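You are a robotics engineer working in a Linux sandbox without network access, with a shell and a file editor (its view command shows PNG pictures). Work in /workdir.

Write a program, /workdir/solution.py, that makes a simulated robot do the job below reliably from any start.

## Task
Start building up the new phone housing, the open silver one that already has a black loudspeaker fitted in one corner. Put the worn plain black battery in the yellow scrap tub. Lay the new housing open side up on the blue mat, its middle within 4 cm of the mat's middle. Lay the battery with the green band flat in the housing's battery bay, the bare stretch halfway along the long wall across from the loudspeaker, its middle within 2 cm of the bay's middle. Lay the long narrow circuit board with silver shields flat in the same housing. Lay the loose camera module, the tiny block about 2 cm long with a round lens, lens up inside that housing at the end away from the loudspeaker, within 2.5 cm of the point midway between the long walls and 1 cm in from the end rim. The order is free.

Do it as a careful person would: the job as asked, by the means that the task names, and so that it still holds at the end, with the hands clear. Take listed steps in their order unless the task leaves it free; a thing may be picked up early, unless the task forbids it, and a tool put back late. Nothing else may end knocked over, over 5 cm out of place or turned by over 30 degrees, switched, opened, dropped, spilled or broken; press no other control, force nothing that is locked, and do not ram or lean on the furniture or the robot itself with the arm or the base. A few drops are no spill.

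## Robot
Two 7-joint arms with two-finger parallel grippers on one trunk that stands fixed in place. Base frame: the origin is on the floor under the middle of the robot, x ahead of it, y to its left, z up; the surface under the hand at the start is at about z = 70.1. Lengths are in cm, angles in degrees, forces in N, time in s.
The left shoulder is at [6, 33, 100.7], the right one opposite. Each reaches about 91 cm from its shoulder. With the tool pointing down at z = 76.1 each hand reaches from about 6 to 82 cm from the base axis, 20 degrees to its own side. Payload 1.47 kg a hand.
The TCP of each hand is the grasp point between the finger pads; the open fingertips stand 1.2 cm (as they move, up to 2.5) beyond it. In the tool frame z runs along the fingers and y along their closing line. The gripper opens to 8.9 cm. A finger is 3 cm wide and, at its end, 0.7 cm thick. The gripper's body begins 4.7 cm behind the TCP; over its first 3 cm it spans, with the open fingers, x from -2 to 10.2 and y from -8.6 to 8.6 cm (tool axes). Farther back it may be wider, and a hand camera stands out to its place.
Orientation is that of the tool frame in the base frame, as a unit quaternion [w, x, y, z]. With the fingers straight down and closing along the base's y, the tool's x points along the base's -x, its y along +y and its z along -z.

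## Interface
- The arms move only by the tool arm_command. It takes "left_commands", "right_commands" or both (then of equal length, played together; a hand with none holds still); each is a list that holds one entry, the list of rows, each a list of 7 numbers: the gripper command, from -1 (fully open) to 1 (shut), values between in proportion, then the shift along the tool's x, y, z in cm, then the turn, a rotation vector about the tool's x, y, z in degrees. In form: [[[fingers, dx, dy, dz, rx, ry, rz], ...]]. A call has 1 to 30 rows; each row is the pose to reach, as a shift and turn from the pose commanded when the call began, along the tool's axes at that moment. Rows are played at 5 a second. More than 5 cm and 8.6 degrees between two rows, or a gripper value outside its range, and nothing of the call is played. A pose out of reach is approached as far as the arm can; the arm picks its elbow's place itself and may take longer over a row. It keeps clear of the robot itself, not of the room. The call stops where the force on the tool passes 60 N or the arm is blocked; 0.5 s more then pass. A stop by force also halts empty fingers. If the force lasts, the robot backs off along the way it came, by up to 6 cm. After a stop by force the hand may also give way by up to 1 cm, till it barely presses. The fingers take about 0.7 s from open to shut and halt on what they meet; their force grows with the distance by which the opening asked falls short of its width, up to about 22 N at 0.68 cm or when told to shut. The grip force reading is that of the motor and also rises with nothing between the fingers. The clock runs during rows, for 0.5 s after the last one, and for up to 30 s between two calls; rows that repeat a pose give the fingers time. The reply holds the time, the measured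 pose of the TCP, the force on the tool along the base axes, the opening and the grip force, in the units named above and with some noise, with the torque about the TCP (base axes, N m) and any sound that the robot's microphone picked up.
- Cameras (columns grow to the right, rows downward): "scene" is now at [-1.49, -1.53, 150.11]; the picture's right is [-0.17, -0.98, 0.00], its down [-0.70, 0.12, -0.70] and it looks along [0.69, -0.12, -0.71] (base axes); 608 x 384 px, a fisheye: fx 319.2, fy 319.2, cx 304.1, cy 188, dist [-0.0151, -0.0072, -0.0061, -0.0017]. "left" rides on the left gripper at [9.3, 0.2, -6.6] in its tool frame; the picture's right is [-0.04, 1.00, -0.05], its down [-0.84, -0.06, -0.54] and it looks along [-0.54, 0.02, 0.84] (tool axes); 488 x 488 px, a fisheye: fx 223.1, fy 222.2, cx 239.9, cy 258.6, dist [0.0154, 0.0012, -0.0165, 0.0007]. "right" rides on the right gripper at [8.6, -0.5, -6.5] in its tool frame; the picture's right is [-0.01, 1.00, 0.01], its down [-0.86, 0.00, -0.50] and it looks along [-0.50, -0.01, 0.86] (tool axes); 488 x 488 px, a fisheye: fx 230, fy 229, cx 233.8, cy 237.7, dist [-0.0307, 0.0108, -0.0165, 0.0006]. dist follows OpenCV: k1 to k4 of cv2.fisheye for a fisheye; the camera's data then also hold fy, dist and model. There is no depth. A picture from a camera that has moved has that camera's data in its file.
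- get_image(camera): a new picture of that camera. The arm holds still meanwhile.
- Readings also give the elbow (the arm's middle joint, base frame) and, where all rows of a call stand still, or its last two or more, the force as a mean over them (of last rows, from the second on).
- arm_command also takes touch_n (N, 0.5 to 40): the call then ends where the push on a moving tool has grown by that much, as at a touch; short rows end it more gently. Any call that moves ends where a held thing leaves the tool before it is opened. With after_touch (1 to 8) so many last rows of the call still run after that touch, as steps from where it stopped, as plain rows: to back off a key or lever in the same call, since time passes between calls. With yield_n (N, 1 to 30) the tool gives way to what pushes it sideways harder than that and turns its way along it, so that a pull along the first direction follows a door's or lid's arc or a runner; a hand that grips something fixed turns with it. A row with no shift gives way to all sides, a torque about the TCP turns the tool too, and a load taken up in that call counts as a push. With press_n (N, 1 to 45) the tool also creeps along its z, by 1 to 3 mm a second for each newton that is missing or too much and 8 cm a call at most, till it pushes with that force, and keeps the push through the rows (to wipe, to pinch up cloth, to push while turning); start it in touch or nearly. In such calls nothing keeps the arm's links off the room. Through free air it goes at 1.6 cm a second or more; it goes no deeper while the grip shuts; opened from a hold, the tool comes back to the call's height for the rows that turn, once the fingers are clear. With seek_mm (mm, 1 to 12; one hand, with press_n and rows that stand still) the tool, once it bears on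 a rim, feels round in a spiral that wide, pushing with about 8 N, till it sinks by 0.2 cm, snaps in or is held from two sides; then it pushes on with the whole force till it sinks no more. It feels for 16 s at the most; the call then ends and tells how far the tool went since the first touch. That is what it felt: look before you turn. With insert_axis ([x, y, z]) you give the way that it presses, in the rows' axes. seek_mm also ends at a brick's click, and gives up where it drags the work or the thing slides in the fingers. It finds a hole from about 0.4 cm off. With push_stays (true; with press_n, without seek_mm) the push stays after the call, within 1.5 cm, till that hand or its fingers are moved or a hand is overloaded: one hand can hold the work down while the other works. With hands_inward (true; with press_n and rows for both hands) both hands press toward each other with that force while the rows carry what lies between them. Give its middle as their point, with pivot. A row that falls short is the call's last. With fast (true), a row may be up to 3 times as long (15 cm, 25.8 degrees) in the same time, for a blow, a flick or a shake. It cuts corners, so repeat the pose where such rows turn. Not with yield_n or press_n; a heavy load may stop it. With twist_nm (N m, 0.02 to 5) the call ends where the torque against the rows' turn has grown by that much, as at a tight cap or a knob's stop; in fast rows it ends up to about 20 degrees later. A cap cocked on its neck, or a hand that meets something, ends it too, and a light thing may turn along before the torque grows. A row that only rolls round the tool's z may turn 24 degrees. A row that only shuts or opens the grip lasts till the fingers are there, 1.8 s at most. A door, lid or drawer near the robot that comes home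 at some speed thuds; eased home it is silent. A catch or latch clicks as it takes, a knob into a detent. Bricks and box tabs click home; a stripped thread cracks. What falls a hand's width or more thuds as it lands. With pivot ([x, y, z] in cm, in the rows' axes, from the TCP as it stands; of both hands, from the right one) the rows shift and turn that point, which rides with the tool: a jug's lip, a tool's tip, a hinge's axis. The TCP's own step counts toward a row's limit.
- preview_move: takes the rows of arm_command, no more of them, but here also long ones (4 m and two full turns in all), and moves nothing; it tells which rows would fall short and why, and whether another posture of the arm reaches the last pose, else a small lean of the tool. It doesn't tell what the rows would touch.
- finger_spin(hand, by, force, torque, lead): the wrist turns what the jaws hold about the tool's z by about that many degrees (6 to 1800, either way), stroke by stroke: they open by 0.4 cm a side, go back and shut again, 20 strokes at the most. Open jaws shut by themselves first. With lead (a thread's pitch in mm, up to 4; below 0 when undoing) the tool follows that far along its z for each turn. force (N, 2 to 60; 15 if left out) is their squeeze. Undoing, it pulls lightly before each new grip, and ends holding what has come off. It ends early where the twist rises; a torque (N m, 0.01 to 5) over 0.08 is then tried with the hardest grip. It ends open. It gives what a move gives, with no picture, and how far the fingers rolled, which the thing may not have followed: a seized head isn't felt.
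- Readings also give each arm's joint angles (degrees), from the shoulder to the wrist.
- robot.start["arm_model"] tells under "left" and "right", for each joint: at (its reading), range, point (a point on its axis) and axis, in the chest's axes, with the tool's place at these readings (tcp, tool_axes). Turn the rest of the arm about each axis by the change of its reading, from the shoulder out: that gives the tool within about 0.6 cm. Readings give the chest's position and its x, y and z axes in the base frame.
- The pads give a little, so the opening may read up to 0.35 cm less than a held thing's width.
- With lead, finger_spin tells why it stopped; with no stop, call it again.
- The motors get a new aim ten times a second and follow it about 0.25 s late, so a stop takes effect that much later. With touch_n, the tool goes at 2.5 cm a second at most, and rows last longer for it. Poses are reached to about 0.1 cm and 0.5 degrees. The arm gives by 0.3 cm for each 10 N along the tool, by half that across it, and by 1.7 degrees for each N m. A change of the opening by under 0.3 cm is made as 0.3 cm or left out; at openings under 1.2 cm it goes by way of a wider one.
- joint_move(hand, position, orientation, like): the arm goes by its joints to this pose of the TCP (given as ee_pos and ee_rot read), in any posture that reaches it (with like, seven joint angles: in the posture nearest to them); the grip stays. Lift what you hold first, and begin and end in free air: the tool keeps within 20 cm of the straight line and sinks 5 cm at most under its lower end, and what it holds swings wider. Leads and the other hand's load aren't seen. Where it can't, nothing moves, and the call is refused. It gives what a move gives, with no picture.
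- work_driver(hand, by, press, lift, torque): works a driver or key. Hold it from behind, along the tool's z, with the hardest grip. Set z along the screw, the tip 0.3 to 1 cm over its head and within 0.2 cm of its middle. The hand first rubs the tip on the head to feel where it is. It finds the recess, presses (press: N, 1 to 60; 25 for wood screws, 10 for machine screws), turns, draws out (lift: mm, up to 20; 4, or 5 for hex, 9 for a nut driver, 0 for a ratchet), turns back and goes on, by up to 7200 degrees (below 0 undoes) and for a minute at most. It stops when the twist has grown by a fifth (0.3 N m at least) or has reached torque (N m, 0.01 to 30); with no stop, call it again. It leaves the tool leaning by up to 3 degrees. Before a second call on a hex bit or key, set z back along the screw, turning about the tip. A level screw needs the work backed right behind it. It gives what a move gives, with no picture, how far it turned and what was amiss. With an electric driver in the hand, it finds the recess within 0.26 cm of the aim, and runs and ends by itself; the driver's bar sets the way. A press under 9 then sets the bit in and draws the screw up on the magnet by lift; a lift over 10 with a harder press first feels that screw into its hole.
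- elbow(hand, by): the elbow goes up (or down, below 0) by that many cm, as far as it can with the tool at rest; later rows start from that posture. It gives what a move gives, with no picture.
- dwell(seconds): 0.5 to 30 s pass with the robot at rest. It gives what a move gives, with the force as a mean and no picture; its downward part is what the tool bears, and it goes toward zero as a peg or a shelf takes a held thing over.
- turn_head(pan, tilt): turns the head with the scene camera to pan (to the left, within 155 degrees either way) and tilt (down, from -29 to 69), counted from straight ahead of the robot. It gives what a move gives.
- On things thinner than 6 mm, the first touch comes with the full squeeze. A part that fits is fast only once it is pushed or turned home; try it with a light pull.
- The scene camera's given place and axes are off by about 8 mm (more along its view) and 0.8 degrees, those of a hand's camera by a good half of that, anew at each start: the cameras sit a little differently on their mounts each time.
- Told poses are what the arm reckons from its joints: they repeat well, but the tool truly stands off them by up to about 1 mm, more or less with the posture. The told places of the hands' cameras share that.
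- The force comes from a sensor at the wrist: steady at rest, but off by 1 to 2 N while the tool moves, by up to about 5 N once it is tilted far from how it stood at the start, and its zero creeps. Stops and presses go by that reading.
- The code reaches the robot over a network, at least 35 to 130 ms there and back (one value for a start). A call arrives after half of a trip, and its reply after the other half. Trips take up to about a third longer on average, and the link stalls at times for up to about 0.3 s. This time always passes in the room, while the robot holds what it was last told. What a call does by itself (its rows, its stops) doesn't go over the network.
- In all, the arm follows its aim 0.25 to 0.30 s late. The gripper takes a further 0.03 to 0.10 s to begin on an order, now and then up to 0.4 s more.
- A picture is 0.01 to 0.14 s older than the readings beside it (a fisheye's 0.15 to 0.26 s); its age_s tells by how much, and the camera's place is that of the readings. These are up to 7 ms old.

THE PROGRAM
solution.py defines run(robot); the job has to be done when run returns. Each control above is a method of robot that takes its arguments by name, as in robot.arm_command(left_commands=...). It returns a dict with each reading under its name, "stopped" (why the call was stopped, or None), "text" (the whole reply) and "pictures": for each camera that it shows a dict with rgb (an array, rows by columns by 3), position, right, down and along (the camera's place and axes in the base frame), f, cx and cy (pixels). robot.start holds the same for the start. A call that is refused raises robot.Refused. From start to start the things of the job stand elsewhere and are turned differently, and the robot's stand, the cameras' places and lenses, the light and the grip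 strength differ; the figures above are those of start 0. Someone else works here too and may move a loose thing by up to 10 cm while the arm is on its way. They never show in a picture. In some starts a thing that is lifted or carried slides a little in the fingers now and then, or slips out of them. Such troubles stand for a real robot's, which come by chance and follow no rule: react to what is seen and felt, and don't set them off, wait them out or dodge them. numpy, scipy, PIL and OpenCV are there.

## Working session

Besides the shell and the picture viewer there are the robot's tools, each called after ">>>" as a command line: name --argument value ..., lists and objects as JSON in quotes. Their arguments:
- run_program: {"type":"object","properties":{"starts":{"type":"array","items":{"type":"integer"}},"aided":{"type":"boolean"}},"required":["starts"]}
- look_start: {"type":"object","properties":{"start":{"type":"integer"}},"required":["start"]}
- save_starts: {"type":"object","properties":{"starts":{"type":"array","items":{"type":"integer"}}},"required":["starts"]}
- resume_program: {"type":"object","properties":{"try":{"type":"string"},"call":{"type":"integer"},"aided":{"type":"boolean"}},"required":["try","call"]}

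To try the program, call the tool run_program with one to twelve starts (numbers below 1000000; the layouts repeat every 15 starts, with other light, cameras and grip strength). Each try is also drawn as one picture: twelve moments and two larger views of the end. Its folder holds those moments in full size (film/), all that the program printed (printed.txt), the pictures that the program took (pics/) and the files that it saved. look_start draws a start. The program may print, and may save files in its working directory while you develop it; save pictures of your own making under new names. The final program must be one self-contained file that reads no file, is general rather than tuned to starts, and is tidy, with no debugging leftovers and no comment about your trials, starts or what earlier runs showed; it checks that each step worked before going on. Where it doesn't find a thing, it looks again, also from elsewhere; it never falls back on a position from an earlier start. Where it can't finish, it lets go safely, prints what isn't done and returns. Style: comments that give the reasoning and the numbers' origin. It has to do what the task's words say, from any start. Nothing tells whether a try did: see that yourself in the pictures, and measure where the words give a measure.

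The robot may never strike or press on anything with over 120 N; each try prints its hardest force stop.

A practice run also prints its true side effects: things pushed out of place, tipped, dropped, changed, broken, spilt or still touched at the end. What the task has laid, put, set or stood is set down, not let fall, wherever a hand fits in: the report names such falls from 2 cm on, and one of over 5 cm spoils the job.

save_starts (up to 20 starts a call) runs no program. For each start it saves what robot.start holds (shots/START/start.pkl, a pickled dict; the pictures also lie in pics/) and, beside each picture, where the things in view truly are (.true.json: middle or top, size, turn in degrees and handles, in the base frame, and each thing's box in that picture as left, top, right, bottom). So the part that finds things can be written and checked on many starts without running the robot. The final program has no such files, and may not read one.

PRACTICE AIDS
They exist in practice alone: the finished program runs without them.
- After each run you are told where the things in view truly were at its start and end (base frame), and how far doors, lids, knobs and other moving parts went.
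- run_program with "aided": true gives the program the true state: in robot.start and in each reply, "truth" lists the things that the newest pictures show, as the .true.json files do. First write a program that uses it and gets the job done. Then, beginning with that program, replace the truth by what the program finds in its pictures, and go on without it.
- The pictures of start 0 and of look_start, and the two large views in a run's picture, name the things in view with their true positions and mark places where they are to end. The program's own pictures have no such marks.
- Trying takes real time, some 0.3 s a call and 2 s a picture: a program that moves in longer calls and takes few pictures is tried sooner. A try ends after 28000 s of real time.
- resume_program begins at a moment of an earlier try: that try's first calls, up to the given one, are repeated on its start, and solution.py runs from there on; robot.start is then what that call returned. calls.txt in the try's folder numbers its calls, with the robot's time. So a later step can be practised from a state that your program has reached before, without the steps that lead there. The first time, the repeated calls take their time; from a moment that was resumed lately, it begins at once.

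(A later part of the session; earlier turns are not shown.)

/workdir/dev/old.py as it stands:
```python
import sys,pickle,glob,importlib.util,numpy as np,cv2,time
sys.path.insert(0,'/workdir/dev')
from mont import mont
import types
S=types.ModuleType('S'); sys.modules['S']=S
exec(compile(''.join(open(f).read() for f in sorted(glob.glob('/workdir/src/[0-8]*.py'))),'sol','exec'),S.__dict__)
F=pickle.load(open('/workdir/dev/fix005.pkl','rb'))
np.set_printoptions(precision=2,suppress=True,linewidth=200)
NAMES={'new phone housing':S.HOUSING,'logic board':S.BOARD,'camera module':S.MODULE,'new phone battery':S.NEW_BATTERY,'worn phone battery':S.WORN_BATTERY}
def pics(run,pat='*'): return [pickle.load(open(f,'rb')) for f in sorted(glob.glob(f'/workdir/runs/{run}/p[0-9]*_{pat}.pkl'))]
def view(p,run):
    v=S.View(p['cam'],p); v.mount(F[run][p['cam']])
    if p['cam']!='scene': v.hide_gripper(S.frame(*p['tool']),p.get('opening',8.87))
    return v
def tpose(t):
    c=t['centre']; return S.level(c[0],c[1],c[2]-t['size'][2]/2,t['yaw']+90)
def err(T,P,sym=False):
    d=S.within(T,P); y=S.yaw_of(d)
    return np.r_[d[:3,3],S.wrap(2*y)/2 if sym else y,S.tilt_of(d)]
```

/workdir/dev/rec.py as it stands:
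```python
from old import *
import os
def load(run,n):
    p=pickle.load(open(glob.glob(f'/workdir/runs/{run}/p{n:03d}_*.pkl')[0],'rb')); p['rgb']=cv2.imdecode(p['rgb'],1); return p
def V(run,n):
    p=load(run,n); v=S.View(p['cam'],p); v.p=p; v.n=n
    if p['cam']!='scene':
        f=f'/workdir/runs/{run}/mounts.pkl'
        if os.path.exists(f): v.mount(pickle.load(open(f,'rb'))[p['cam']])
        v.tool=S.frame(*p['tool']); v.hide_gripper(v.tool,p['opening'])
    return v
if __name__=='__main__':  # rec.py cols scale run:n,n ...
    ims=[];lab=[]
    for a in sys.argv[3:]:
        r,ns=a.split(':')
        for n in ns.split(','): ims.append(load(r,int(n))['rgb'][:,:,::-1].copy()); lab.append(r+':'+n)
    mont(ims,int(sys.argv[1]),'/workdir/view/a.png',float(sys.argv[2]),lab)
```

```bash
cd /workdir && sed -n 318,340p src/30_job.py; cat src/12_things.py; cat src/20_arms.py
```

```text
    def plan(self, pose, goals, grips):
        """The easiest (arm, grip, tool in the part's frame, goal) that reaches both ends.
        Leaning the hand gains up to 12 cm of reach, but holds a thin part by less of the pads."""
        best, least = None, np.inf
        for (rank, grip), flip, lean, arm in product(enumerate(grips), (0, 180), (0, *range(10, 41, 5)), self.arms):
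            hold = holding(grip, flip, lean)
            effort = 12 * rank + lean + max(arm.strain(raised(pose @ hold, up)) for up in (0, 7))
            if effort < least:
                for goal in goals:
                    total = (effort + max(arm.strain(raised(goal @ hold, up)) for up in (0, 7))
                             + apart(goal, goals[0]) + 2 * tilt_of(goal))
                    if total < least:
                        best, least = (arm, grip, hold, goal), total
        return best

    def pick(self, part, pose, arm, grip, hold):
        """The parts are 2 to 7 mm thick and the fingertips are rounded, so the open fingers first
        touch what the part lies on, and close while they bear on that."""
        wide = min(grip.width + (0.8 if part is BOARD else 1.1), WIDEST)
        growth = fingertip(grip.width) - fingertip(wide)  # the tips come forward as they close
        down = pose @ hold @ level(0, 0, growth)
        above = level(*(2 * pose[:3, 2])) @ down
        self.travel(arm, above, wide)


def is_blue(rgb):
    red, green, blue = np.moveaxis(rgb, -1, 0)
    return (red < 0.58 * blue) & (green > red + 10) & (blue > 0.9 * green) & (blue > 35)


def is_yellow(rgb):
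    red, green, blue = np.moveaxis(rgb, -1, 0)
    return (blue < 0.5 * red) & (green > blue + 0.22 * red) & (green < red) & (red > 40)


def greenness(rgb):
    return (rgb[1] - max(rgb[0], 0.8 * rgb[2])) / (rgb[1] + 30)


def goldness(view, pose, u, v):
    """How golden the most golden sixth of a square of 1 cm is."""
    rgb = view.sample(apply(pose @ level(u, v), Sheet(1, 1, 0.08, 0.2).points))[0]
    red, green, blue = np.moveaxis(rgb, -1, 0)
    return np.percentile((np.minimum(red, 1.3 * green) - blue) / (rgb.max(axis=2) + 30), 84)


def saturation(rgb):
    return np.ptp(rgb) / (rgb.max() + 30)


def colour_at(view, pose, u, v, length, width, height):
    points = apply(pose @ level(u, v), Sheet(length, width, min(length, width) / 6, height).points)
    return np.median(view.sample(points)[0], axis=(0, 1))


def plainest(views, pose):
    """The views in the order of how near and how nearly from above they show a place."""
    points = apply(pose, Sheet(4, 4, 2).points)
    return sorted(views, key=lambda view: -np.mean(view.sample(points)[1] * view.steepness(points)) ** 3
                  / np.linalg.norm(place_of(view.pose) - place_of(pose)))


def has_marks(part, views, pose):
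    """Tells a part by its colours from other things with like edges."""
    views = plainest(views, pose)[:2]
    view = views[0]
    if part is MODULE:  # silver all round a dark lens, and a colourless cable
        angle, radius = np.meshgrid(np.arange(8) * np.pi / 4, np.linspace(0.1, 0.45, 8))
        rings = np.dstack([radius * np.cos(angle) - 0.46, radius * np.sin(angle), 0 * angle + 0.45])
        rgb = view.sample(apply(pose, rings))[0]
        lens, block = np.median(rgb[:3].mean(axis=2)), rgb[4:].min(axis=2).max(axis=0)
        cable = colour_at(view, pose, 0.5, 0, 0.4, 0.3, 0.15)
        return block.min() > 1.15 * lens + 10 and saturation(cable) < 0.35
    if part is HOUSING:  # a black loudspeaker round a grey cover: the old housing has none
        def contrast(sign):
            one, cover, other = (colour_at(view, pose, sign * u, sign * -2.7, 0.7, 0.7, 0.4).mean()
                                 for u in (-6.9, -5.45, -4.0))
            return cover / (max(one, other) + 9)
        return contrast(1) > max(1.15, contrast(-1))
    if part is BOARD:  # gold connectors beside colourless shields; glare can bleach one or the other
        gold = [[goldness(view, pose, u, v) - max(abs(goldness(view, pose, shield, -0.87)) for shield in (-3.6, 2.2))
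                 for u, v in ((-4.7, -0.87), (3.4, -0.87), (4.0, 0.8))] for view in views]
        return np.max(gold, axis=0).mean() > 0.07
    # A battery is black (grey levels of 45 to 85); the worn one has no green, even just beyond its ends.
    black = [colour_at(view, pose, u, 0, 1.5, 3.4, 0.35) for u in (-3.5, -1, 1.5)]
    stripes = [3.5] if part is NEW_BATTERY else np.linspace(-5.5, 5.5, 12)
    green = max(greenness(colour_at(view, pose, u, 0, 0.5, 3.6, 0.35)) for u in stripes) - greenness(black[1])
    return (all(rgb.mean() < 125 and saturation(rgb) < 0.3 for rgb in black)
            and (green > 0.1) == (part is NEW_BATTERY))


def outlines(mask):
    return cv2.findContours(mask.astype(np.uint8), cv2.RETR_EXTERNAL, cv2.CHAIN_APPROX_NONE)[0]


def filled(mask):
    closed = cv2.morphologyEx(mask.astype(np.uint8), cv2.MORPH_CLOSE, square(2))
    return cv2.drawContours(closed, outlines(closed), -1, 1, cv2.FILLED)


def boxes(mask, sheet, centre, radius):
    """Pose (u along it), length and width of each blob in a mask, largest first, without
    appendages thinner than twice `radius`."""
    disc = cv2.getStructuringElement(cv2.MORPH_ELLIPSE, square(radius / sheet.cell).shape)
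    solid = cv2.morphologyEx(filled(mask), cv2.MORPH_OPEN, disc)
    for outline in sorted(outlines(solid), key=cv2.contourArea, reverse=True):
        (column, row), size, yaw = cv2.minAreaRect(outline)
        pose = centre @ level(sheet.u[0] + column * sheet.cell, sheet.v[0] + row * sheet.cell, 0,
                              yaw + 90 * (size[1] > size[0]))
        yield pose, max(size) * sheet.cell, min(size) * sheet.cell


def colour_share(test, views, points):
    """For each point, the share of the views that see it in which it has a colour."""
    hits, total = 0, 1e-6
    for view in views:
        rgb, clear = view.sample(points)
        weight = clear * view.steepness(points) ** 4
        hits, total = hits + weight * test(cv2.blur(rgb, (3, 3))), total + weight
    return hits / total


def find_mat(views, height):
    """The mat's pose (x away from the robot, y along it), its depth and its length, or None."""
    sheet, centre = Sheet(80, 120, 0.25), level(55, 0, height)
    blue = colour_share(is_blue, views, apply(centre, sheet.points)) > 0.4
    for pose, length, depth in boxes(blue, sheet, centre, 1.5):
        if length * depth > 700:  # about half of the mat's 45 x 30 cm
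            return level(*place_of(pose), wrap(2 * (yaw_of(pose) - 90)) / 2), depth, length
    return None


TUB_HEIGHT = 4.5  # give or take 0.3


def find_tubs(views, centre, span, slack=0):
    """Pose, length and width of what is yellow and about 14 x 8.5 cm. On the plane of the rim
    all views agree on its outline; from one side only, it looks up to `slack` larger."""
    sheet = Sheet(span, span, span / 300, TUB_HEIGHT)
    yellow = colour_share(lambda rgb: filled(is_yellow(rgb)), views, apply(centre, sheet.points)) > 0.9
    return [box for box in boxes(yellow, sheet, centre, 2.6)  # printed suns and brass tools are thinner
            if 11 < box[1] < 17 + slack and 6.5 < box[2] < 11 + slack]


def silhouette(view, pose, length, width, height):
    """The pixels that a box covers."""
    corners = product(np.linspace(-0.5, 0.5, 7) * length, np.linspace(-0.5, 0.5, 5) * width, (0, height))
    hull = cv2.convexHull(view.pixels(apply(pose, list(corners))).round().astype(np.int32))
    return cv2.fillConvexPoly(np.zeros(view.grey.shape, np.uint8), hull, 1) > 0


# ------------------------------------------------------------------------------- calibration

def match_spot(spot, window):
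    """Offset (cells) of a small picture from the middle of a larger one, if it is unmistakable."""
    likeness = cv2.matchTemplate(window, spot, cv2.TM_CCOEFF_NORMED)
    _, best, _, (x, y) = cv2.minMaxLoc(likeness)
    reach = len(likeness) // 2
    if best < 0.85 or max(abs(x - reach), abs(y - reach)) == reach:
        return None
    n = likeness[y - 1:y + 2, x - 1:x + 2].copy()
    skew = (n[0, 0] + n[2, 2] - n[0, 2] - n[2, 0]) / 4
    bend = np.array([[n[1, 0] + n[1, 2] - 2 * best, skew], [skew, n[0, 1] + n[2, 1] - 2 * best]])
    likeness[max(y - 4, 0):y + 5, max(x - 4, 0):x + 5] = 0
    if np.linalg.eigvalsh(bend).max() > -0.012 or likeness.max() > best - 0.06:
        return None  # a mere line, or a repeating pattern
    return [x - reach, y - reach] - np.linalg.solve(bend, [n[1, 2] - n[1, 0], n[2, 1] - n[0, 1]]) / 2


def track_corners(views, centre):
    """Rays to corners on the bench that show in three views or more: corners x views x 3,
    zero where a view doesn't show a corner."""
    sheet = Sheet(56, 70, 0.1)
    points = apply(centre, sheet.points)
    half, reach = 11, 31  # cells: spots of 2.3 cm, sought up to 2 cm off
    tops = []
    for view in views:
        rgb, clear = view.sample(points)
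        usable = (clear * view.steepness(points) > 0.62).astype(np.uint8)
        tops.append((cv2.GaussianBlur(rgb, (0, 0), 0.8), cv2.erode(usable, square(half + 1))))
    unused = np.zeros(points.shape[:2], np.uint8)
    unused[reach:-reach, reach:-reach] = 1
    tracks = []
    for top, usable in tops:
        corners = cv2.goodFeaturesToTrack(top.mean(axis=2), 150, 0.004, 14, mask=usable & unused, blockSize=9)
        for x, y in [] if corners is None else corners.reshape(-1, 2).astype(int).tolist():
            spot = top[y - half:y + half + 1, x - half:x + half + 1]
            rays = np.zeros((len(views), 3))
            for ray, view, (other, shown) in zip(rays, views, tops):
                window = other[y - reach:y + reach + 1, x - reach:x + reach + 1]
                offset = match_spot(spot, window) if shown[y, x] else None
                if offset is not None:
                    ray[:] = view.rays(view.pixels(points[y, x] + centre[:3, :2] @ offset * sheet.cell))
            if rays.any(axis=1).sum() >= 3:
                tracks.append(rays)
                cv2.circle(unused, (x, y), 10, 0, -1)
    return np.array(tracks)


def calibrate(views, centre):
    """Each hand camera's mounting error (some 5 mm and half a degree), by making the rays to
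    each corner on the bench meet. None if they can't be made to."""
    rays = track_corners(views, centre)
    if len(rays) < 30:
        return None
    shown = rays.any(axis=2)
    cameras = sorted({view.camera for view in views})
    noise = 0.04  # of a ray's miss, and of where the arm truly stood for a view
    spread = np.r_[np.full(6 * len(cameras), 0.45), np.full(3 * len(views), noise)]

    def mounts(x):
        return dict(zip(cameras, x[:6 * len(cameras)].reshape(-1, 6)))

    def meet(x, weight):
        """By how much each ray misses the point that is nearest to all rays of its corner."""
        for view in views:
            view.mount(mounts(x)[view.camera])
        poses = np.array([view.pose for view in views])
        eyes = poses[:, :3, 3] + x[6 * len(cameras):].reshape(-1, 3)
        along = np.einsum("jab,kjb->kja", poses[:, :3, :3], rays)
        across = np.eye(3) - along[..., None] * along[..., None, :]
        weighed = across * weight[..., None, None]
        points = np.linalg.solve(weighed.sum(axis=1) + 1e-9 * np.eye(3),
                                 np.einsum("kjab,jb->ka", weighed, eyes)[..., None])[..., 0]
        return np.einsum("kjab,kjb->kja", across, points[:, None] - eyes)

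    def residuals(x, weight):
        misses = meet(x, weight) * np.sqrt(weight)[..., None]
        return np.r_[misses[shown].ravel() / noise, x / spread]

    x, weight = np.zeros(len(spread)), shown.astype(float)
    for tolerance in (0.4, 0.15, 0.06, noise):  # false matches lose their weight step by step
        weight = shown / (1 + (meet(x, weight) ** 2).sum(axis=2) / tolerance ** 2) ** 2
        x = least_squares(residuals, x, args=(weight,), method="lm", max_nfev=4 * (len(x) + 1)).x
    misses = np.linalg.norm(meet(x, weight), axis=2)[shown]
    return mounts(x) if np.median(misses) < 2 * noise else None


# -------------------------------------------------------------------------------------- arms

class Setback(Exception):
    """Something went wrong that a fresh look and another try may put right."""


class Shortfall(Setback):
    """A hand couldn't quite reach a pose."""


WIDEST = 8.9
POINT_DOWN = np.diag([1.0, -1.0, -1.0])
CAMERA = np.array([9.0, 0.0, -6.6])  # roughly, in the tool frame; only for choosing viewpoints


def aimed(heading, lean=0.0):
    """Fingers down and the camera toward `heading`; `lean` swings the fingertips that way."""
    return turn(heading * UP) @ POINT_DOWN @ turn([0, lean, 0])


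def raised(pose, by):
    return level(0, 0, by) @ pose


def tip_height(tool, opening):
    return apply(tool, [[x, 0, fingertip(opening)] for x in (-1.5, 1.5)])[:, 2].min()


def holding(grip, flip, lean):
    """The tool's pose in a part's frame, with the fingertips level with its underside.
    A leaning finger meets a thin part only with its lowest corner, so the more it leans,
    the nearer to the gripping point that corner is put."""
    rotation = aimed(0, lean)
    corner = np.array([-np.interp(lean, [0, 10, 30], [1.5, 0.6, 0.15]), 0, 0])
    tool = frame(corner - rotation @ [-1.5, 0, fingertip(grip.width)], rotation)
    return level(grip.u, grip.v, 0, grip.yaw + flip) @ tool


class Arm:
    def __init__(self, robot, side):
        self.robot, self.side, self.reading = robot, side, robot.start
        self.outward = 1 if side == "left" else -1
        self.shoulder = np.array(robot.start["chest position"]) + [6, 33 * self.outward, 0]
        # Out of the other arm's way and of the head camera's view of the bench.
        self.rest = frame([32, 38 * self.outward, 103], aimed(0))
        self.asked = self.opening
        self.mount = np.zeros(6)

    @property
    def tool(self):
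        w, x, y, z = self.reading[f"{self.side}_ee_rot"]
        return frame(self.reading[f"{self.side}_ee_pos"], Rotation.from_quat([x, y, z, w]).as_matrix())

    @property
    def opening(self):
        return self.reading[f"{self.side}_opening"]

    @property
    def moment(self):
        return np.array(self.reading[f"{self.side}_moment"])

    def radial(self, pose):
        return bearing(place_of(pose) - self.shoulder)

    def coordinates(self, tool):
        """Place, lean (two numbers) and heading. The last joint can't pass the heading at
        which the camera faces the shoulder, so that is where the heading wraps."""
        upright = tool[:3, :3] @ POINT_DOWN
        _, _, z, w = Rotation.from_matrix(upright).as_quat()
        heading = self.radial(tool) + wrap(2 * bearing([w, z]) - self.radial(tool))
        lean = Rotation.from_matrix(turn(-heading * UP) @ upright).as_rotvec(degrees=True)
        return np.r_[place_of(tool), lean[:2], heading]

    def strain(self, tool):
        """How awkward a pose is, infinite if out of reach. The wrist lies 24.7 cm behind the
        TCP and 7.6 cm aside, and at most 65 cm from the shoulder (from the arm's model)."""
        reach = apply(tool, [0, 0, -24.7]) - self.shoulder
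        along = reach @ tool[:3, 2]
        stretch = np.hypot(along, np.linalg.norm(reach - along * tool[:3, 2]) - 7.6)
        twist = abs(wrap(yaw_of(tool) - self.radial(tool)))
        return stretch / 20 + twist / 40 if 22 < stretch < 64 and twist < 150 else np.inf

    def command(self, rows, **options):
        fingers = float(np.clip(1 - 2 * self.asked / WIDEST, -1, 1))
        rows = [[fingers, *map(float, row)] for row in rows]
        self.reading = self.robot.arm_command(**{f"{self.side}_commands": [rows]}, **options)
        return self.reading["stopped"]

    def follow(self, goal, shares, **options):
        """Goes by these shares of the way to `goal`, one a row. Gives why it stopped, if it did."""
        begin, end = self.coordinates(self.tool), self.coordinates(goal)
        path = [frame(c[:3], turn(c[5] * UP) @ turn([c[3], c[4], 0]) @ POINT_DOWN)
                for c in begin + np.outer(shares, end - begin)]
        for first in range(0, len(path), 30):
            steps = [within(self.tool, pose) for pose in path[first:first + 30]]
            stopped = self.command([[*place_of(step), *Rotation.from_matrix(step[:3, :3]).as_rotvec(degrees=True)]
                                    for step in steps], **options)
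            if stopped:
                return stopped
        return None

    def move(self, goal, stride=4.0, **options):
        opening = self.opening
        for _ in range(3):
            way = self.coordinates(goal) - self.coordinates(self.tool)
            rows = int(max(np.linalg.norm(way[:3]) / stride, np.linalg.norm(way[3:]) / 7)) + 1
            stopped = self.follow(goal, np.arange(1, rows + 1) / rows, **options)
            # Fingers that come off the ground can be taken for a lost load; the opening tells.
            if "left the tool" not in str(stopped) or self.opening < opening - 0.3:
                break
        if stopped:
            raise Setback(stopped)
        if apart(self.tool, goal) > 1:
            raise Shortfall(f"the {self.side} hand fell short")

    def feel(self, goal, beyond=0.0):
        """Goes straight to `goal`, and `beyond` it, or to the first touch; the last 8 mm go
        slowly, as a stop takes effect late. Gives how far short of `goal` it ended."""
        way = place_of(goal) - place_of(self.tool)
        way /= np.linalg.norm(way)
        end = level(*(way * beyond)) @ goal
        slow = np.arange(0, 0.8 + beyond, 0.12) if beyond else [0]
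        for _ in range(4):  # 3 N is little over the sensor's noise: a true touch repeats
            begin = place_of(self.tool)
            length = max((place_of(end) - begin) @ way, 0.01)
            to_go = np.r_[slow, np.arange(slow[-1] + 0.4, length, 0.4)][::-1]
            stopped = self.follow(end, 1 - to_go[to_go < length] / length, touch_n=3)
            short = (place_of(goal) - place_of(self.tool)) @ way
            if not stopped or (place_of(self.tool) - begin) @ way < 0.1:
                break
        return short

    def set_opening(self, width):
        self.asked = width
        self.command([[0] * 6] * 2)

    def squeeze(self, width):
        """Shuts in small steps: at full speed a finger that rides up on an edge strikes hard."""
        for step in np.arange(width, self.opening - 0.3, 0.38)[::-1]:
            self.set_opening(step)

    def rise(self, floor):
        """Straight up till the fingertips are at least at the height `floor`."""
        lack = floor - tip_height(self.tool, self.opening)
        if lack > 0.3:
            self.move(raised(self.tool, lack), stride=1.5)

    def unfold(self):
        """Into the posture that all later moves begin from: elbow up, camera outward."""
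        x, y, z, w = Rotation.from_matrix(self.rest[:3, :3]).as_quat().tolist()
        self.reading = self.robot.joint_move(hand=self.side, position=place_of(self.rest).tolist(),
                                             orientation=[w, x, y, z], like=[0, -20, 0, 125, 0, 75, 0])

    def draw_back(self):
        """From the start pose toward the own shoulder, without turning the tool."""
        shift = apply(np.linalg.inv(self.tool), [38, 26 * self.outward, 103])
        rows = min(int(np.linalg.norm(shift) / 3) + 1, 30)
        self.command([[*(shift * row / rows), 0, 0, 0] for row in range(1, rows + 1)])

    def lift_elbow(self):
        """Left to itself the elbow sinks outward, toward whatever stands beside the work."""
        elbow = self.reading[f"{self.side}_elbow"] - self.shoulder
        if elbow @ turn(self.radial(self.tool) * UP)[:, 1] * self.outward > 6:
            self.reading = self.robot.elbow(hand=self.side, by=20)

    def viewpoint(self, eye, floor, heading=None, lean=12):
        """A tool pose with the camera as near to `eye` as reach and the fingertips allow."""
        eye = np.array(eye, float)
        radial = bearing(eye - self.shoulder)
        for _ in range(40):
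            rotation = aimed(radial if heading is None else heading, lean)
            tool = frame(eye - rotation @ CAMERA, rotation)
            tool = raised(tool, max(0, floor - tip_height(tool, WIDEST)))
            if np.isfinite(self.strain(tool)):
                return tool
            too_far = np.linalg.norm(eye - self.shoulder) > 55
            if too_far and lean < 35:
                lean += 4
            else:
                eye += turn(radial * UP) @ [-1.5 if too_far else 1.5, 0, 0]
        raise Setback("no viewpoint is within reach")

    def picture(self):
        self.reading = self.robot.dwell(seconds=0.5)  # pictures are up to 0.26 s old
        view = View(self.side, self.robot.get_image(camera=self.side)["pictures"][self.side])
        view.mount(self.mount)
        view.hide_gripper(self.tool, self.opening)
        return view
```

```bash
cd /workdir; cat src/90_dev.py; cat dev/x5.py dev/build.sh dev/ed.py dev/lg.sh; ls; ls runs 2>/dev/null | tail -30
```

```text
# ======== dev recorder ========
import pickle as _pk, time as _tm, traceback as _tb
_LOG=open('log.txt','w'); _T={}; _S={'n':0,'calls':0,'t':0,'last':None}
np.set_printoptions(precision=2,suppress=True,linewidth=220)
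_NM={HOUSING:'new phone housing',BOARD:'logic board',MODULE:'camera module',NEW_BATTERY:'new phone battery',WORN_BATTERY:'worn phone battery'}
def _f(x):
    if isinstance(x,np.ndarray) and x.shape==(4,4): return '<%.2f %.2f %.2f y%.1f t%.1f>'%(*x[:3,3],yaw_of(x),min(tilt_of(x),180-tilt_of(x)))
    if isinstance(x,np.ndarray): return str(x) if x.size<14 else f'arr{x.shape}'
    if isinstance(x,(float,np.floating)): return '%.2f'%x
    if isinstance(x,Part): return x.name[4:]+'/o'*x.on_blue
    if isinstance(x,Grip): return f'G({x.u},{x.v},{x.yaw},{x.width})'
    if isinstance(x,Arm): return x.side
    if isinstance(x,View): return f'v{getattr(x,"n","?")}'
    if isinstance(x,Job): return ''
    if isinstance(x,dict): return '{'+' '.join(f'{_f(k)}:{_f(v)}' for k,v in x.items())+'}'
    if isinstance(x,(list,tuple)): return '['+' '.join(_f(y) for y in x[:5])+(' ..' if len(x)>5 else '')+']'
    if callable(x): return 'fn'
    return str(x)
def _log(*a): print('%3d %5.1f'%(_S['calls'],_S['t']),*map(_f,a),file=_LOG,flush=True)
def _tp(name):
    t=_T.get(name)
    if t and 'centre' in t: return level(t['centre'][0],t['centre'][1],t['centre'][2]-t['size'][2]/2,t['yaw']+90)
def _err(part,P):
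    part=[p for p in _NM if p.name==part.name][0]; T=_tp(_NM.get(part))
    if T is None or P is None: return ''
    d=within(T,P); return 'ERR %s yaw %.1f truetilt %s'%(d[:3,3],wrap(2*yaw_of(d))/2,_T[_NM[part]].get('tilt'))
class _Proxy:
    def __init__(s,r): s._r=r; s.start=r.start; s.Refused=r.Refused; _S['last']=r.start
    def __getattr__(s,k):
        fn=getattr(s._r,k)
        def call(**kw):
            try: r=fn(**kw)
            except s._r.Refused as e: _log('REFUSED',k,str(e)); raise
            _S['calls']+=1
            for t in r.get('truth') or []: _T[t['name']]=t
            if 'left_ee_pos' in r: _S['last']=r; _S['t']=r['t']
            ex=[l for l in r['text'].split('\n') if l and not l.startswith(('left_','right_','chest','head','t:','taken')) and 'allow' not in l and 'as much as was asked' not in l and 'stops so far' not in l]
            if k=='get_image':
                c=kw['camera']; p=dict(r['pictures'][c]); p['cam']=c; p['truth']=dict(_T); L=_S['last']
                if c!='scene':
                    w,x,y,z=L[c+'_ee_rot']; p['tool']=(np.array(L[c+'_ee_pos']),Rotation.from_quat([x,y,z,w]).as_matrix()); p['opening']=L[c+'_opening']
                p['rgb']=cv2.imencode('.png',np.ascontiguousarray(p['rgb']))[1]
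                _pk.dump(p,open(f'p{_S["n"]:03d}_{c}.pkl','wb')); _S['n']+=1
            elif k!='dwell':
                h=kw.get('hand') or ('left' if 'left_commands' in kw else 'right')
                _log('      .',k[:5],h[0],np.array(r[h+'_ee_pos']),'o',r[h+'_opening'],'F',np.array(r[h+'_ft_force']),'M',np.array(r[h+'_moment']),'el',np.array(r[h+'_elbow']).round(),'J',np.array(r[h+'_joint angles']).round().astype(int))
            if ex: _log('   !',' | '.join(ex)[:200])
            return r
        return call
def _wrap(owner,name,pre=False):
    fn=owner[name] if isinstance(owner,dict) else getattr(owner,name,None)
    if fn is None: return
    def w(*a,**k):
        if pre: _log('>',name,*a,*k.values())
        t=_tm.process_time(); r=fn(*a,**k)
        if name=='picture': r.n=_S['n']-1; return r
        if name=='calibrate' and r: _pk.dump(r,open('mounts.pkl','wb'))
        if name=='fit':
            if len(a[3])==2: _S.setdefault('inhand',[]).append(r); return r
            if r[0]>0.45 or len(a[3])==3: _log('   fit',a[0],a[1],len(a[3]),'->',r,'moved %.2f'%apart(a[2],r[1]),_err(a[0],r[1]))
            return r
        if name=='look_at_load':
            if _S.get('inhand'):
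                b=max(_S.pop('inhand'),key=lambda x:x[0]); _log('   inhand',a[1],b[0],'change',within(_S['exp'],b[1]),_err(_S['part'],b[1]),'| nominal',_err(_S['part'],_S['exp']))
            return r
        if name=='lies_right' and a[1] in SLOTS:
            H,P=_tp(_NM[HOUSING]),_tp(_NM[a[1]])
            _log('= lies_right',a[1],r,'local',within(a[0].seen[HOUSING],a[2]),'true',within(H,P) if H is not None and P is not None else '',_T.get(_NM[a[1]],{}).get('tilt')); return r
        if name=='plan': return r
        if not pre: _log('=',name,*a,'->',r,'(%.1fs)'%(_tm.process_time()-t),_err(a[1],r) if name=='locate' else '')
        return r
    def w2(job,*a,**k):
        _S['exp']=job.load.pose; _S['part']=job.load.part; return w(job,*a,**k)
    if isinstance(owner,dict): owner[name]=w
    else: setattr(owner,name,w2 if name=='look_at_load' else w)
for _n in ('fit','calibrate','find_mat','find_tubs'): _wrap(globals(),_n)
for _n in ('locate','lies_right','plan','tub_is_there','housing_is_there','look_at_load'): _wrap(Job,_n)
for _n in ('settle','pick','carry','lower','slide','put_back','survey','dislodge','stage'): _wrap(Job,_n,True)
for _n in ('feel','picture'): _wrap(Arm,_n)
_run=run
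def run(robot):
    import builtins
    def pr(*a,**k):
        builtins.print(*a,**k)
        if 'file' not in k: _log('PRINT',*a)
    globals()['print']=pr
    try: globals().get('_test',_run)(_Proxy(robot))
    except Exception: _log(_tb.format_exc()); raise
    _log('END pics',_S['n'],'cpu',_tm.process_time(),{k:_T[k] for k in ('blue silicone mat','scrap tub') if k in _T})
# deliberate drops during carries, to exercise the recovery
_carry=Job.carry; _left={}
_DROPS={HOUSING:[(0,14)],MODULE:[(0,5)],BOARD:[(11,18),(0.5,5)],NEW_BATTERY:[(11,18),(0.5,6)],WORN_BATTERY:[]}
def _c(self,goal,height):
    load=self.load; d=apart(load.pose,goal)
    if 'rng' not in _left: _left['rng']=np.random.default_rng(int(self.robot.start['pictures']['scene']['rgb'].sum())%100000+globals().get('_SEED',0))
    if d>8 and _DROPS[load.part]:
        r=min(_left['rng'].uniform(*_DROPS[load.part][0]),d-1)
        try:
            load.arm.move(raised(load.arm.tool,height-load.pose[2,3]),stride=1); self.check_load()
            n=int(max(d/2,np.abs(load.arm.coordinates(goal@load.hold)-load.arm.coordinates(load.arm.tool))[3:].sum()/7))+1
            load.arm.follow(raised(goal,height-goal[2,3])@load.hold,np.arange(1,n+1)/n*(1-r/d))
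        finally: self.check_load()
        _DROPS[load.part].pop(0); _log('PRINT test drop',load.part,r)
        load.arm.set_opening(min(load.grip.width+0.6,8.9)); load.arm.set_opening(load.grip.width-0.8); self.check_load()
    return _carry(self,goal,height)
Job.carry=_c
#!/bin/bash
# build.sh [dev [extra.py]]
cd /workdir; cat src/[0-8]*.py > solution.py
if [ "$1" = dev ]; then cat src/90_dev.py $2 >> solution.py; fi
python3 -m py_compile solution.py && wc -l solution.py
def sub(p,a,b,n=1):
    p='/workdir/src/'+p; s=open(p).read()
    assert s.count(a)>=1,(p,a); assert n==0 or s.count(a)==n,(p,a,s.count(a))
    open(p,'w').write(s.replace(a,b))
def span(p,a,z,b):
    """replace from a up to (not including) z"""
    p='/workdir/src/'+p; s=open(p).read(); assert s.count(a)==1,(a,s.count(a)); i=s.index(a); j=s.index(z,i+1) if z else len(s)
    open(p,'w').write(s[:i]+b+s[j:])
V,T,A,J='10_vision.py','12_things.py','20_arms.py','30_job.py'
#!/bin/bash
# lg.sh run_dir_prefix [pattern] [width]
for d in /workdir/runs/$1; do echo "== $(basename $d)"; sed 's/ el \[.*//' $d/log.txt | grep "${2:-PRINT\|Traceback\|Error\|> slide\|survey\|put_back\|leant}" | cut -c1-${3:-150}; done
__pycache__
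dev
pics
runs
shots
solution.py
src
src_v009
src_v013
start0
view
007_start8
008_start0
008_start8
009_start1
009_start2
010_start1
010_start2
011_start2
011_start3
011_start4
012_start1
012_start2
012_start3
013_start4
014_start0
014_start12
014_start5
014_start8
015_start0
015_start12
015_start13
015_start3
015_start6
015_start7
016_start10
016_start11
016_start14
016_start4
016_start7
016_start9
```

```bash
cd /workdir/dev && for s in 4 10 14; do echo == $s; grep -n -B4 "PRINT Trying again: the circuit board is no longer" ../runs/016_start$s/log.txt | sed 's/ el \[.*//' | grep -v "  \. " | head -9 | cut -c1-170; done; cat t7.py
```

```text
== 4
929-761 1219.9 = feel right <61.48 2.19 75.70 y4.3 t0.0> -> -0.04 (0.0s) 
930-763 1221.0    fit circuit board [v162] 3 -> [0.50 <61.28 3.01 71.20 y3.7 t0.0>] moved 0.17 ERR [ 0.18 -0.1  -0.05] yaw -0.3 truetilt 5
931-763 1221.0    fit circuit board/o [v162] 3 -> [0.67 <60.40 2.96 71.20 y5.1 t0.0>] moved 0.72 ERR [-0.71 -0.09 -0.05] yaw 1.1 truetilt 5
932:763 1221.0 PRINT Trying again: the circuit board is no longer where it was seen
--
958-781 1248.6 = feel right <61.47 2.21 75.69 y4.3 t0.0> -> 0.06 (0.0s) 
959-783 1249.7    fit circuit board [v167] 3 -> [0.51 <61.26 3.03 71.18 y3.4 t0.0>] moved 0.16 ERR [ 0.16 -0.08 -0.07] yaw -0.6 truetilt 5
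960-783 1249.7    fit circuit board/o [v167] 3 -> [0.67 <60.38 2.96 71.18 y5.1 t0.0>] moved 0.73 ERR [-0.73 -0.08 -0.07] yaw 1.1 truetilt 5
961:783 1249.7 PRINT Trying again: the circuit board is no longer where it was seen
== 10
982-775 1245.9 = feel right <67.45 1.90 75.94 y3.3 t0.0> -> -0.04 (0.0s) 
983-777 1247.0    fit circuit board [v163] 3 -> [0.54 <67.23 2.73 71.44 y2.6 t0.0>] moved 0.13 ERR [0.13 0.03 0.09] yaw -0.4 truetilt 5
984-777 1247.0    fit circuit board/o [v163] 3 -> [0.63 <66.38 2.66 71.44 y3.3 t0.0>] moved 0.73 ERR [-0.72 -0.    0.09] yaw 0.3 truetilt 5
985:777 1247.0 PRINT Trying again: the circuit board is no longer where it was seen
--
1009-794 1278.5 = feel right <67.45 1.90 75.94 y3.4 t0.0> -> -0.09 (0.0s) 
1010-796 1279.6    fit circuit board [v168] 3 -> [0.54 <67.21 2.71 71.44 y2.5 t0.0>] moved 0.11 ERR [0.11 0.01 0.09] yaw -0.5 truetilt 5
1011-796 1279.6    fit circuit board/o [v168] 3 -> [0.62 <66.36 2.63 71.44 y3.2 t0.0>] moved 0.75 ERR [-0.74 -0.03  0.09] yaw 0.2 truetilt 5
1012:796 1279.6 PRINT Trying again: the circuit board is no longer where it was seen
== 14
273-272 426.1 = feel left <62.74 0.03 75.11 y-53.1 t0.0> -> 0.01 (0.0s) 
274-274 427.3    fit circuit board [v64] 3 -> [0.49 <63.30 0.79 70.61 y-53.7 t0.0>] moved 0.04 ERR [ 0.01 -0.01 -0.04] yaw -0.7 truetilt 5
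275-274 427.3    fit circuit board/o [v64] 3 -> [0.57 <62.78 1.43 70.61 y-53.1 t0.0>] moved 0.80 ERR [-0.82 -0.03 -0.04] yaw -0.1 truetilt 5
276:274 427.3 PRINT Trying again: the circuit board is no longer where it was seen
--
298-289 445.1 = feel left <62.75 0.04 75.13 y-53.1 t0.0> -> -0.04 (0.0s) 
299-291 446.2    fit circuit board [v69] 3 -> [0.49 <63.29 0.78 70.62 y-53.7 t0.0>] moved 0.03 ERR [ 0.01 -0.02 -0.03] yaw -0.7 truetilt 5
300-291 446.2    fit circuit board/o [v69] 3 -> [0.58 <62.78 1.43 70.62 y-53.3 t0.0>] moved 0.79 ERR [-0.81 -0.04 -0.03] yaw -0.3 truetilt 5
301:291 446.2 PRINT Trying again: the circuit board is no longer where it was seen
# t7.py parts(hbmnw) runs... : measure() on recorded close pairs
from rec import *
import re
KEY={'h':'new phone housing','b':'logic board','m':'camera module','n':'new phone battery','w':'worn phone battery'}
def pairs(run):
    L=open(f'/workdir/runs/{run}/log.txt').read()
    m=re.findall(r'= find_mat .*-> \[<(\S+) (\S+) (\S+) y(\S+) t\S+> (\S+) (\S+)\]',L)[-1]; m=list(map(float,m))
    ps=sorted({(int(a),int(b)) for a,b in re.findall(r'\[v(\d+) v(\d+)\]',L)})
    return S.level(*m[:4]),m[4:],ps
def job_for(mat,size,views):
    j=S.Job.__new__(S.Job); j.mat=mat; j.mat_size=size; j.bench=mat[2,3]-.25; j.seen={}; j.look_closely=lambda *a,**k:views
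    return j
def cases(runs,keys):
    for run in runs:
        mat,size,ps=pairs(run); done=[]
        for a,b in ps:
            vs=[V(run,a),V(run,b)]; c=vs[0].pose[:3,3]*.64+vs[1].pose[:3,3]*.36
            tr=vs[1].p['truth']; sig=np.r_[c[:2]/3,np.ravel([tr[n]['centre'][:2] if np.hypot(*(np.array(tr[n]['centre'][:2])-c[:2]))<18 else (0,0) for n in KEY.values()])]
            if any(abs(sig-d).max()<.5 for d in done): continue
            done.append(sig)
            for k in keys:
                T=tpose(tr[KEY[k]]); yield run,a,k,NAMES[KEY[k]],T,np.hypot(*(T[:2,3]-c[:2])),c,job_for(mat,size,vs),vs,tr[KEY[k]]['tilt']
def runs_of(args): return [os.path.basename(d) for a in args for d in sorted(glob.glob('/workdir/runs/'+a)) if os.path.exists(d+'/mounts.pkl')]
if __name__=='__main__':
    rng=np.random.default_rng(0); fit=S.fit; log=[]
    def f(p,v,q,fr):
        r=fit(p,v,q,fr); log.append((p.on_blue,r)); return r
    S.fit=f; out={}; t0=time.time()
    for run,a,k,part,T,d,c,j,vs,tilt in cases(runs_of(sys.argv[2:]),sys.argv[1]):
        o=out.setdefault(k,dict(sc=[],e=[],neg=0,fs=[]))
        if d<7: lead=T@S.level(*rng.normal(0,.15,2),0,rng.normal(0,1.5)); lead[2,3]=j.mat[2,3]+3*(T[2,3]>j.bench+2)
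        else: lead=S.level(*c[:2],j.mat[2,3],rng.uniform(0,360))
        j.seen[part]=lead; log.clear(); P=j.measure(part,lead)
        near=[r[0] for b,r in log if S.apart(r[1],T)<.5 and not b]; o['fs']+=[r[0] for b,r in log if S.apart(r[1],T)>1.5 and not b and S.has_marks(part,vs,r[1])]
        e=err(T,P,k in 'nw') if P is not None else None
        if d<7:
            if near: o['sc'].append(max(near))
            if P is None: print('MISS',run,a,k,'tilt',tilt,np.round(max(near+[0]),2),S.has_marks(part,vs,T))
            elif np.hypot(*e[:2])>.3 or abs(e[2])>.35 or abs(e[3])>(8 if k=='m' else 2) or abs(e[4]-tilt)>7: print('OFF',run,a,k,e,'tilt',tilt)
            else: o['e'].append(e)
        else:
            o['neg']+=1
            if P is not None and np.hypot(*e[:2])>2: print('FALSE',run,a,k,e,[(b,round(float(r[0]),2)) for b,r in log if r[1] is P])
    for k,o in out.items(): print(k,'pos',len(o['e']),'low',np.sort(o['sc'])[:6],'sd',np.std(o['e'],0),'neg',o['neg'],'false',np.sort(o['fs'])[::-1][:5])
    print('%.0fs'%(time.time()-t0))
```

```bash
cd /workdir/dev && cat rec.py top.py res.py | head -70; for s in 4 10 11 14; do echo == $s; grep -A60 "test drop new battery" ../runs/016_start$s/log.txt | sed 's/ el \[.*//' | grep -v "  \. " | tail -32 | grep "housing\|PRINT" | head -9| cut -c1-170; done
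```

```text
from old import *
import os
def load(run,n):
    p=pickle.load(open(glob.glob(f'/workdir/runs/{run}/p{n:03d}_*.pkl')[0],'rb')); p['rgb']=cv2.imdecode(p['rgb'],1); return p
def V(run,n):
    p=load(run,n); v=S.View(p['cam'],p); v.p=p; v.n=n
    if p['cam']!='scene':
        f=f'/workdir/runs/{run}/mounts.pkl'
        if os.path.exists(f): v.mount(pickle.load(open(f,'rb'))[p['cam']])
        v.tool=S.frame(*p['tool']); v.hide_gripper(v.tool,p['opening'])
    return v
if __name__=='__main__':  # rec.py cols scale run:n,n ...
    ims=[];lab=[]
    for a in sys.argv[3:]:
        r,ns=a.split(':')
        for n in ns.split(','): ims.append(load(r,int(n))['rgb'][:,:,::-1].copy()); lab.append(r+':'+n)
    mont(ims,int(sys.argv[1]),'/workdir/view/a.png',float(sys.argv[2]),lab)
# top.py cols size_cm cell  run:n,n@name ...  -> rectified top views around true pose of a thing
from rec import *
KEY={'h':'new phone housing','b':'logic board','m':'camera module','n':'new phone battery','w':'worn phone battery'}
ims=[];lab=[]
L,W=map(float,sys.argv[2].split('x'))
for a in sys.argv[4:]:
    a,k=a.split('@'); r,ns=a.split(':')
    for n in ns.split(','):
        v=V(r,int(n)); T=tpose(v.p['truth'][KEY[k]])
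        ims.append(v.sample(S.apply(T,S.Sheet(L,W,float(sys.argv[3]),0.2).points))[0][::-1,:,::-1].clip(0,255).astype(np.uint8).copy()); lab.append(r+':'+n)
mont(ims,int(sys.argv[1]),'/workdir/view/a.png',1.0,lab)
# res.py run-glob : final verdict from the last recorded truth of aided runs
from rec import *
for d in sorted(glob.glob('/workdir/runs/'+sys.argv[1])):
    T=pickle.load(open(sorted(glob.glob(d+'/p[0-9]*.pkl'))[-1],'rb'))['truth']; H=tpose(T['new phone housing']); s=os.path.basename(d)
    s+=' h %.1f t%d'%(np.hypot(*(H[:2,3]-T['blue silicone mat']['centre'][:2])),T['new phone housing']['tilt'])
    s+=' | w %.1f t%d'%(np.hypot(*(np.array(T['worn phone battery']['centre'][:2])-T['scrap tub']['top'][:2])),T['worn phone battery']['tilt'])
    for k in ('camera module','logic board','new phone battery'):
        L=S.within(H,tpose(T[k])); s+=' | %s %s y%.0f t%d'%(k[0],L[:3,3],S.yaw_of(L),T[k]['tilt'])
    print(s)
== 4
1217 1907.4 PRINT test drop new battery 4.36
1219 1909.9 PRINT Trying again: the new battery slipped out of the fingers
1227 1920.8    fit new housing/o [v270 v271] 3 -> [0.84 <48.20 4.18 70.94 y58.9 t0.0>] moved 0.04 ERR [-0.02 -0.02 -0.11] yaw -0.1 truetilt 0
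1227 1920.8    fit new housing/o [v270 v271] 4 -> [0.84 <48.21 4.17 70.95 y58.9 t0.0>] moved 0.03 ERR [-0.02 -0.02 -0.1 ] yaw -0.1 truetilt 0
1227 1920.8    fit new housing/o [v270 v271] 6 -> [0.84 <48.18 4.15 70.93 y58.9 t1.6>] moved 0.03 ERR [-0.05 -0.01 -0.12] yaw -0.1 truetilt 0
1227 1920.8    fit new housing [v270 v271] 3 -> [0.46 <48.27 4.18 70.94 y59.1 t0.0>] moved 0.04 ERR [ 0.02 -0.07 -0.11] yaw 0.1 truetilt 0
1227 1920.8    fit new housing [v270 v271] 4 -> [0.46 <48.27 4.18 70.96 y59.1 t0.0>] moved 0.05 ERR [ 0.02 -0.07 -0.09] yaw 0.1 truetilt 0
1227 1920.8    fit new housing [v270 v271] 6 -> [0.48 <48.32 4.25 70.98 y59.0 t1.6>] moved 0.08 ERR [ 0.1  -0.08 -0.07] yaw -0.0 truetilt 0
1236 1939.3    fit new housing/o [v273 v274] 3 -> [0.24 <61.20 11.14 74.03 y-89.1 t0.0>] moved 0.32 ERR [12.65 -7.57  2.98] yaw 31.9 truetilt 0
== 10
1212 1956.2 PRINT test drop new battery 4.26
1214 1958.7 PRINT Trying again: the new battery slipped out of the fingers
1222 1969.9    fit new housing/o [v273 v274] 3 -> [0.84 <53.09 3.55 71.19 y68.2 t0.0>] moved 0.02 ERR [0.04 0.03 0.04] yaw 0.2 truetilt 0
1222 1969.9    fit new housing/o [v273 v274] 4 -> [0.84 <53.09 3.55 71.15 y68.2 t0.0>] moved 0.02 ERR [0.05 0.03 0.  ] yaw 0.2 truetilt 0
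1222 1969.9    fit new housing/o [v273 v274] 6 -> [0.84 <53.08 3.54 71.15 y68.1 t1.2>] moved 0.02 ERR [ 0.03  0.03 -0.  ] yaw 0.1 truetilt 0
1222 1969.9    fit new housing [v273 v274] 3 -> [0.40 <53.13 3.57 71.19 y68.2 t0.0>] moved 0.04 ERR [0.08 0.   0.04] yaw 0.2 truetilt 0
1222 1969.9    fit new housing/o [v273 v274] 3 -> [0.33 <67.10 9.08 72.68 y-93.9 t0.0>] moved 1.20 ERR [ 10.42 -10.89   1.53] yaw 18.1 truetilt 0
1222 1969.9    fit new housing [v273 v274] 3 -> [0.34 <66.95 10.25 72.68 y-95.6 t0.0>] moved 0.09 ERR [ 11.44 -10.32   1.53] yaw 16.4 truetilt 0
1231 1987.1    fit new housing/o [v276 v277] 3 -> [0.17 <49.98 21.31 71.18 y-12.3 t0.0>] moved 0.51 ERR [15.35  9.57  0.03] yaw -80.3 truetilt 0
== 11
422 624.1    fit new housing/o [v83 v84] 3 -> [0.95 <47.74 11.43 70.81 y78.9 t0.0>] moved 0.01 ERR [ 0.02  0.06 -0.04] yaw -0.1 truetilt 0
422 624.1    fit new housing/o [v83 v84] 4 -> [0.95 <47.74 11.43 70.83 y78.9 t0.0>] moved 0.01 ERR [ 0.02  0.06 -0.02] yaw -0.1 truetilt 0
422 624.1    fit new housing/o [v83 v84] 6 -> [0.95 <47.74 11.43 70.82 y78.9 t0.2>] moved 0.00 ERR [ 0.01  0.06 -0.03] yaw -0.1 truetilt 0
422 624.1    fit new housing [v83 v84] 3 -> [0.37 <47.73 11.46 70.81 y78.8 t0.0>] moved 0.03 ERR [ 0.05  0.08 -0.04] yaw -0.2 truetilt 0
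422 624.1    fit new housing/o [v83 v84] 3 -> [0.38 <47.81 13.42 73.81 y79.4 t0.0>] moved 0.54 ERR [1.99 0.37 2.96] yaw 0.4 truetilt 0
422 624.1    fit new housing/o [v83 v84] 4 -> [0.65 <47.74 12.15 72.05 y79.1 t0.0>] moved 0.94 ERR [0.73 0.2  1.2 ] yaw 0.1 truetilt 0
422 624.1    fit new housing/o [v83 v84] 6 -> [0.95 <47.74 11.43 70.82 y78.9 t0.2>] moved 0.73 ERR [ 0.01  0.06 -0.03] yaw -0.1 truetilt 0
422 624.1    fit new housing [v83 v84] 3 -> [0.21 <47.41 13.03 73.81 y80.2 t0.0>] moved 0.02 ERR [1.53 0.7  2.96] yaw 1.2 truetilt 0
422 624.1    fit new housing/o [v83 v84] 3 -> [0.36 <60.39 20.00 72.31 y-90.9 t0.0>] moved 0.49 ERR [ 10.85 -10.72   1.46] yaw 10.1 truetilt 0
== 14
766 1066.4 PRINT test drop new battery 2.63
768 1068.9 PRINT Trying again: the new battery slipped out of the fingers
776 1080.8    fit new housing/o [v187 v188] 3 -> [0.97 <46.81 8.46 70.40 y63.3 t0.0>] moved 0.01 ERR [-0.03 -0.03 -0.15] yaw 0.3 truetilt 0
776 1080.8    fit new housing/o [v187 v188] 4 -> [0.97 <46.81 8.46 70.38 y63.3 t0.0>] moved 0.01 ERR [-0.03 -0.03 -0.17] yaw 0.3 truetilt 0
776 1080.8    fit new housing/o [v187 v188] 6 -> [0.97 <46.80 8.44 70.38 y63.4 t1.1>] moved 0.02 ERR [-0.05 -0.03 -0.17] yaw 0.4 truetilt 0
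776 1080.8    fit new housing [v187 v188] 3 -> [0.34 <46.56 8.62 70.40 y65.6 t0.0>] moved 0.29 ERR [-0.01  0.27 -0.15] yaw 2.6 truetilt 0
776 1080.8    fit new housing/o [v187 v188] 3 -> [0.49 <62.85 15.41 70.53 y-89.5 t0.0>] moved 0.22 ERR [ 13.45 -11.16  -0.02] yaw 27.5 truetilt 0
776 1080.8    fit new housing/o [v187 v188] 4 -> [0.49 <62.86 15.39 70.49 y-89.6 t0.0>] moved 0.22 ERR [ 13.43 -11.18  -0.06] yaw 27.4 truetilt 0
776 1080.8    fit new housing [v187 v188] 3 -> [0.41 <62.70 15.20 70.53 y-92.4 t0.0>] moved 0.15 ERR [ 13.18 -11.12  -0.02] yaw 24.6 truetilt 0
```

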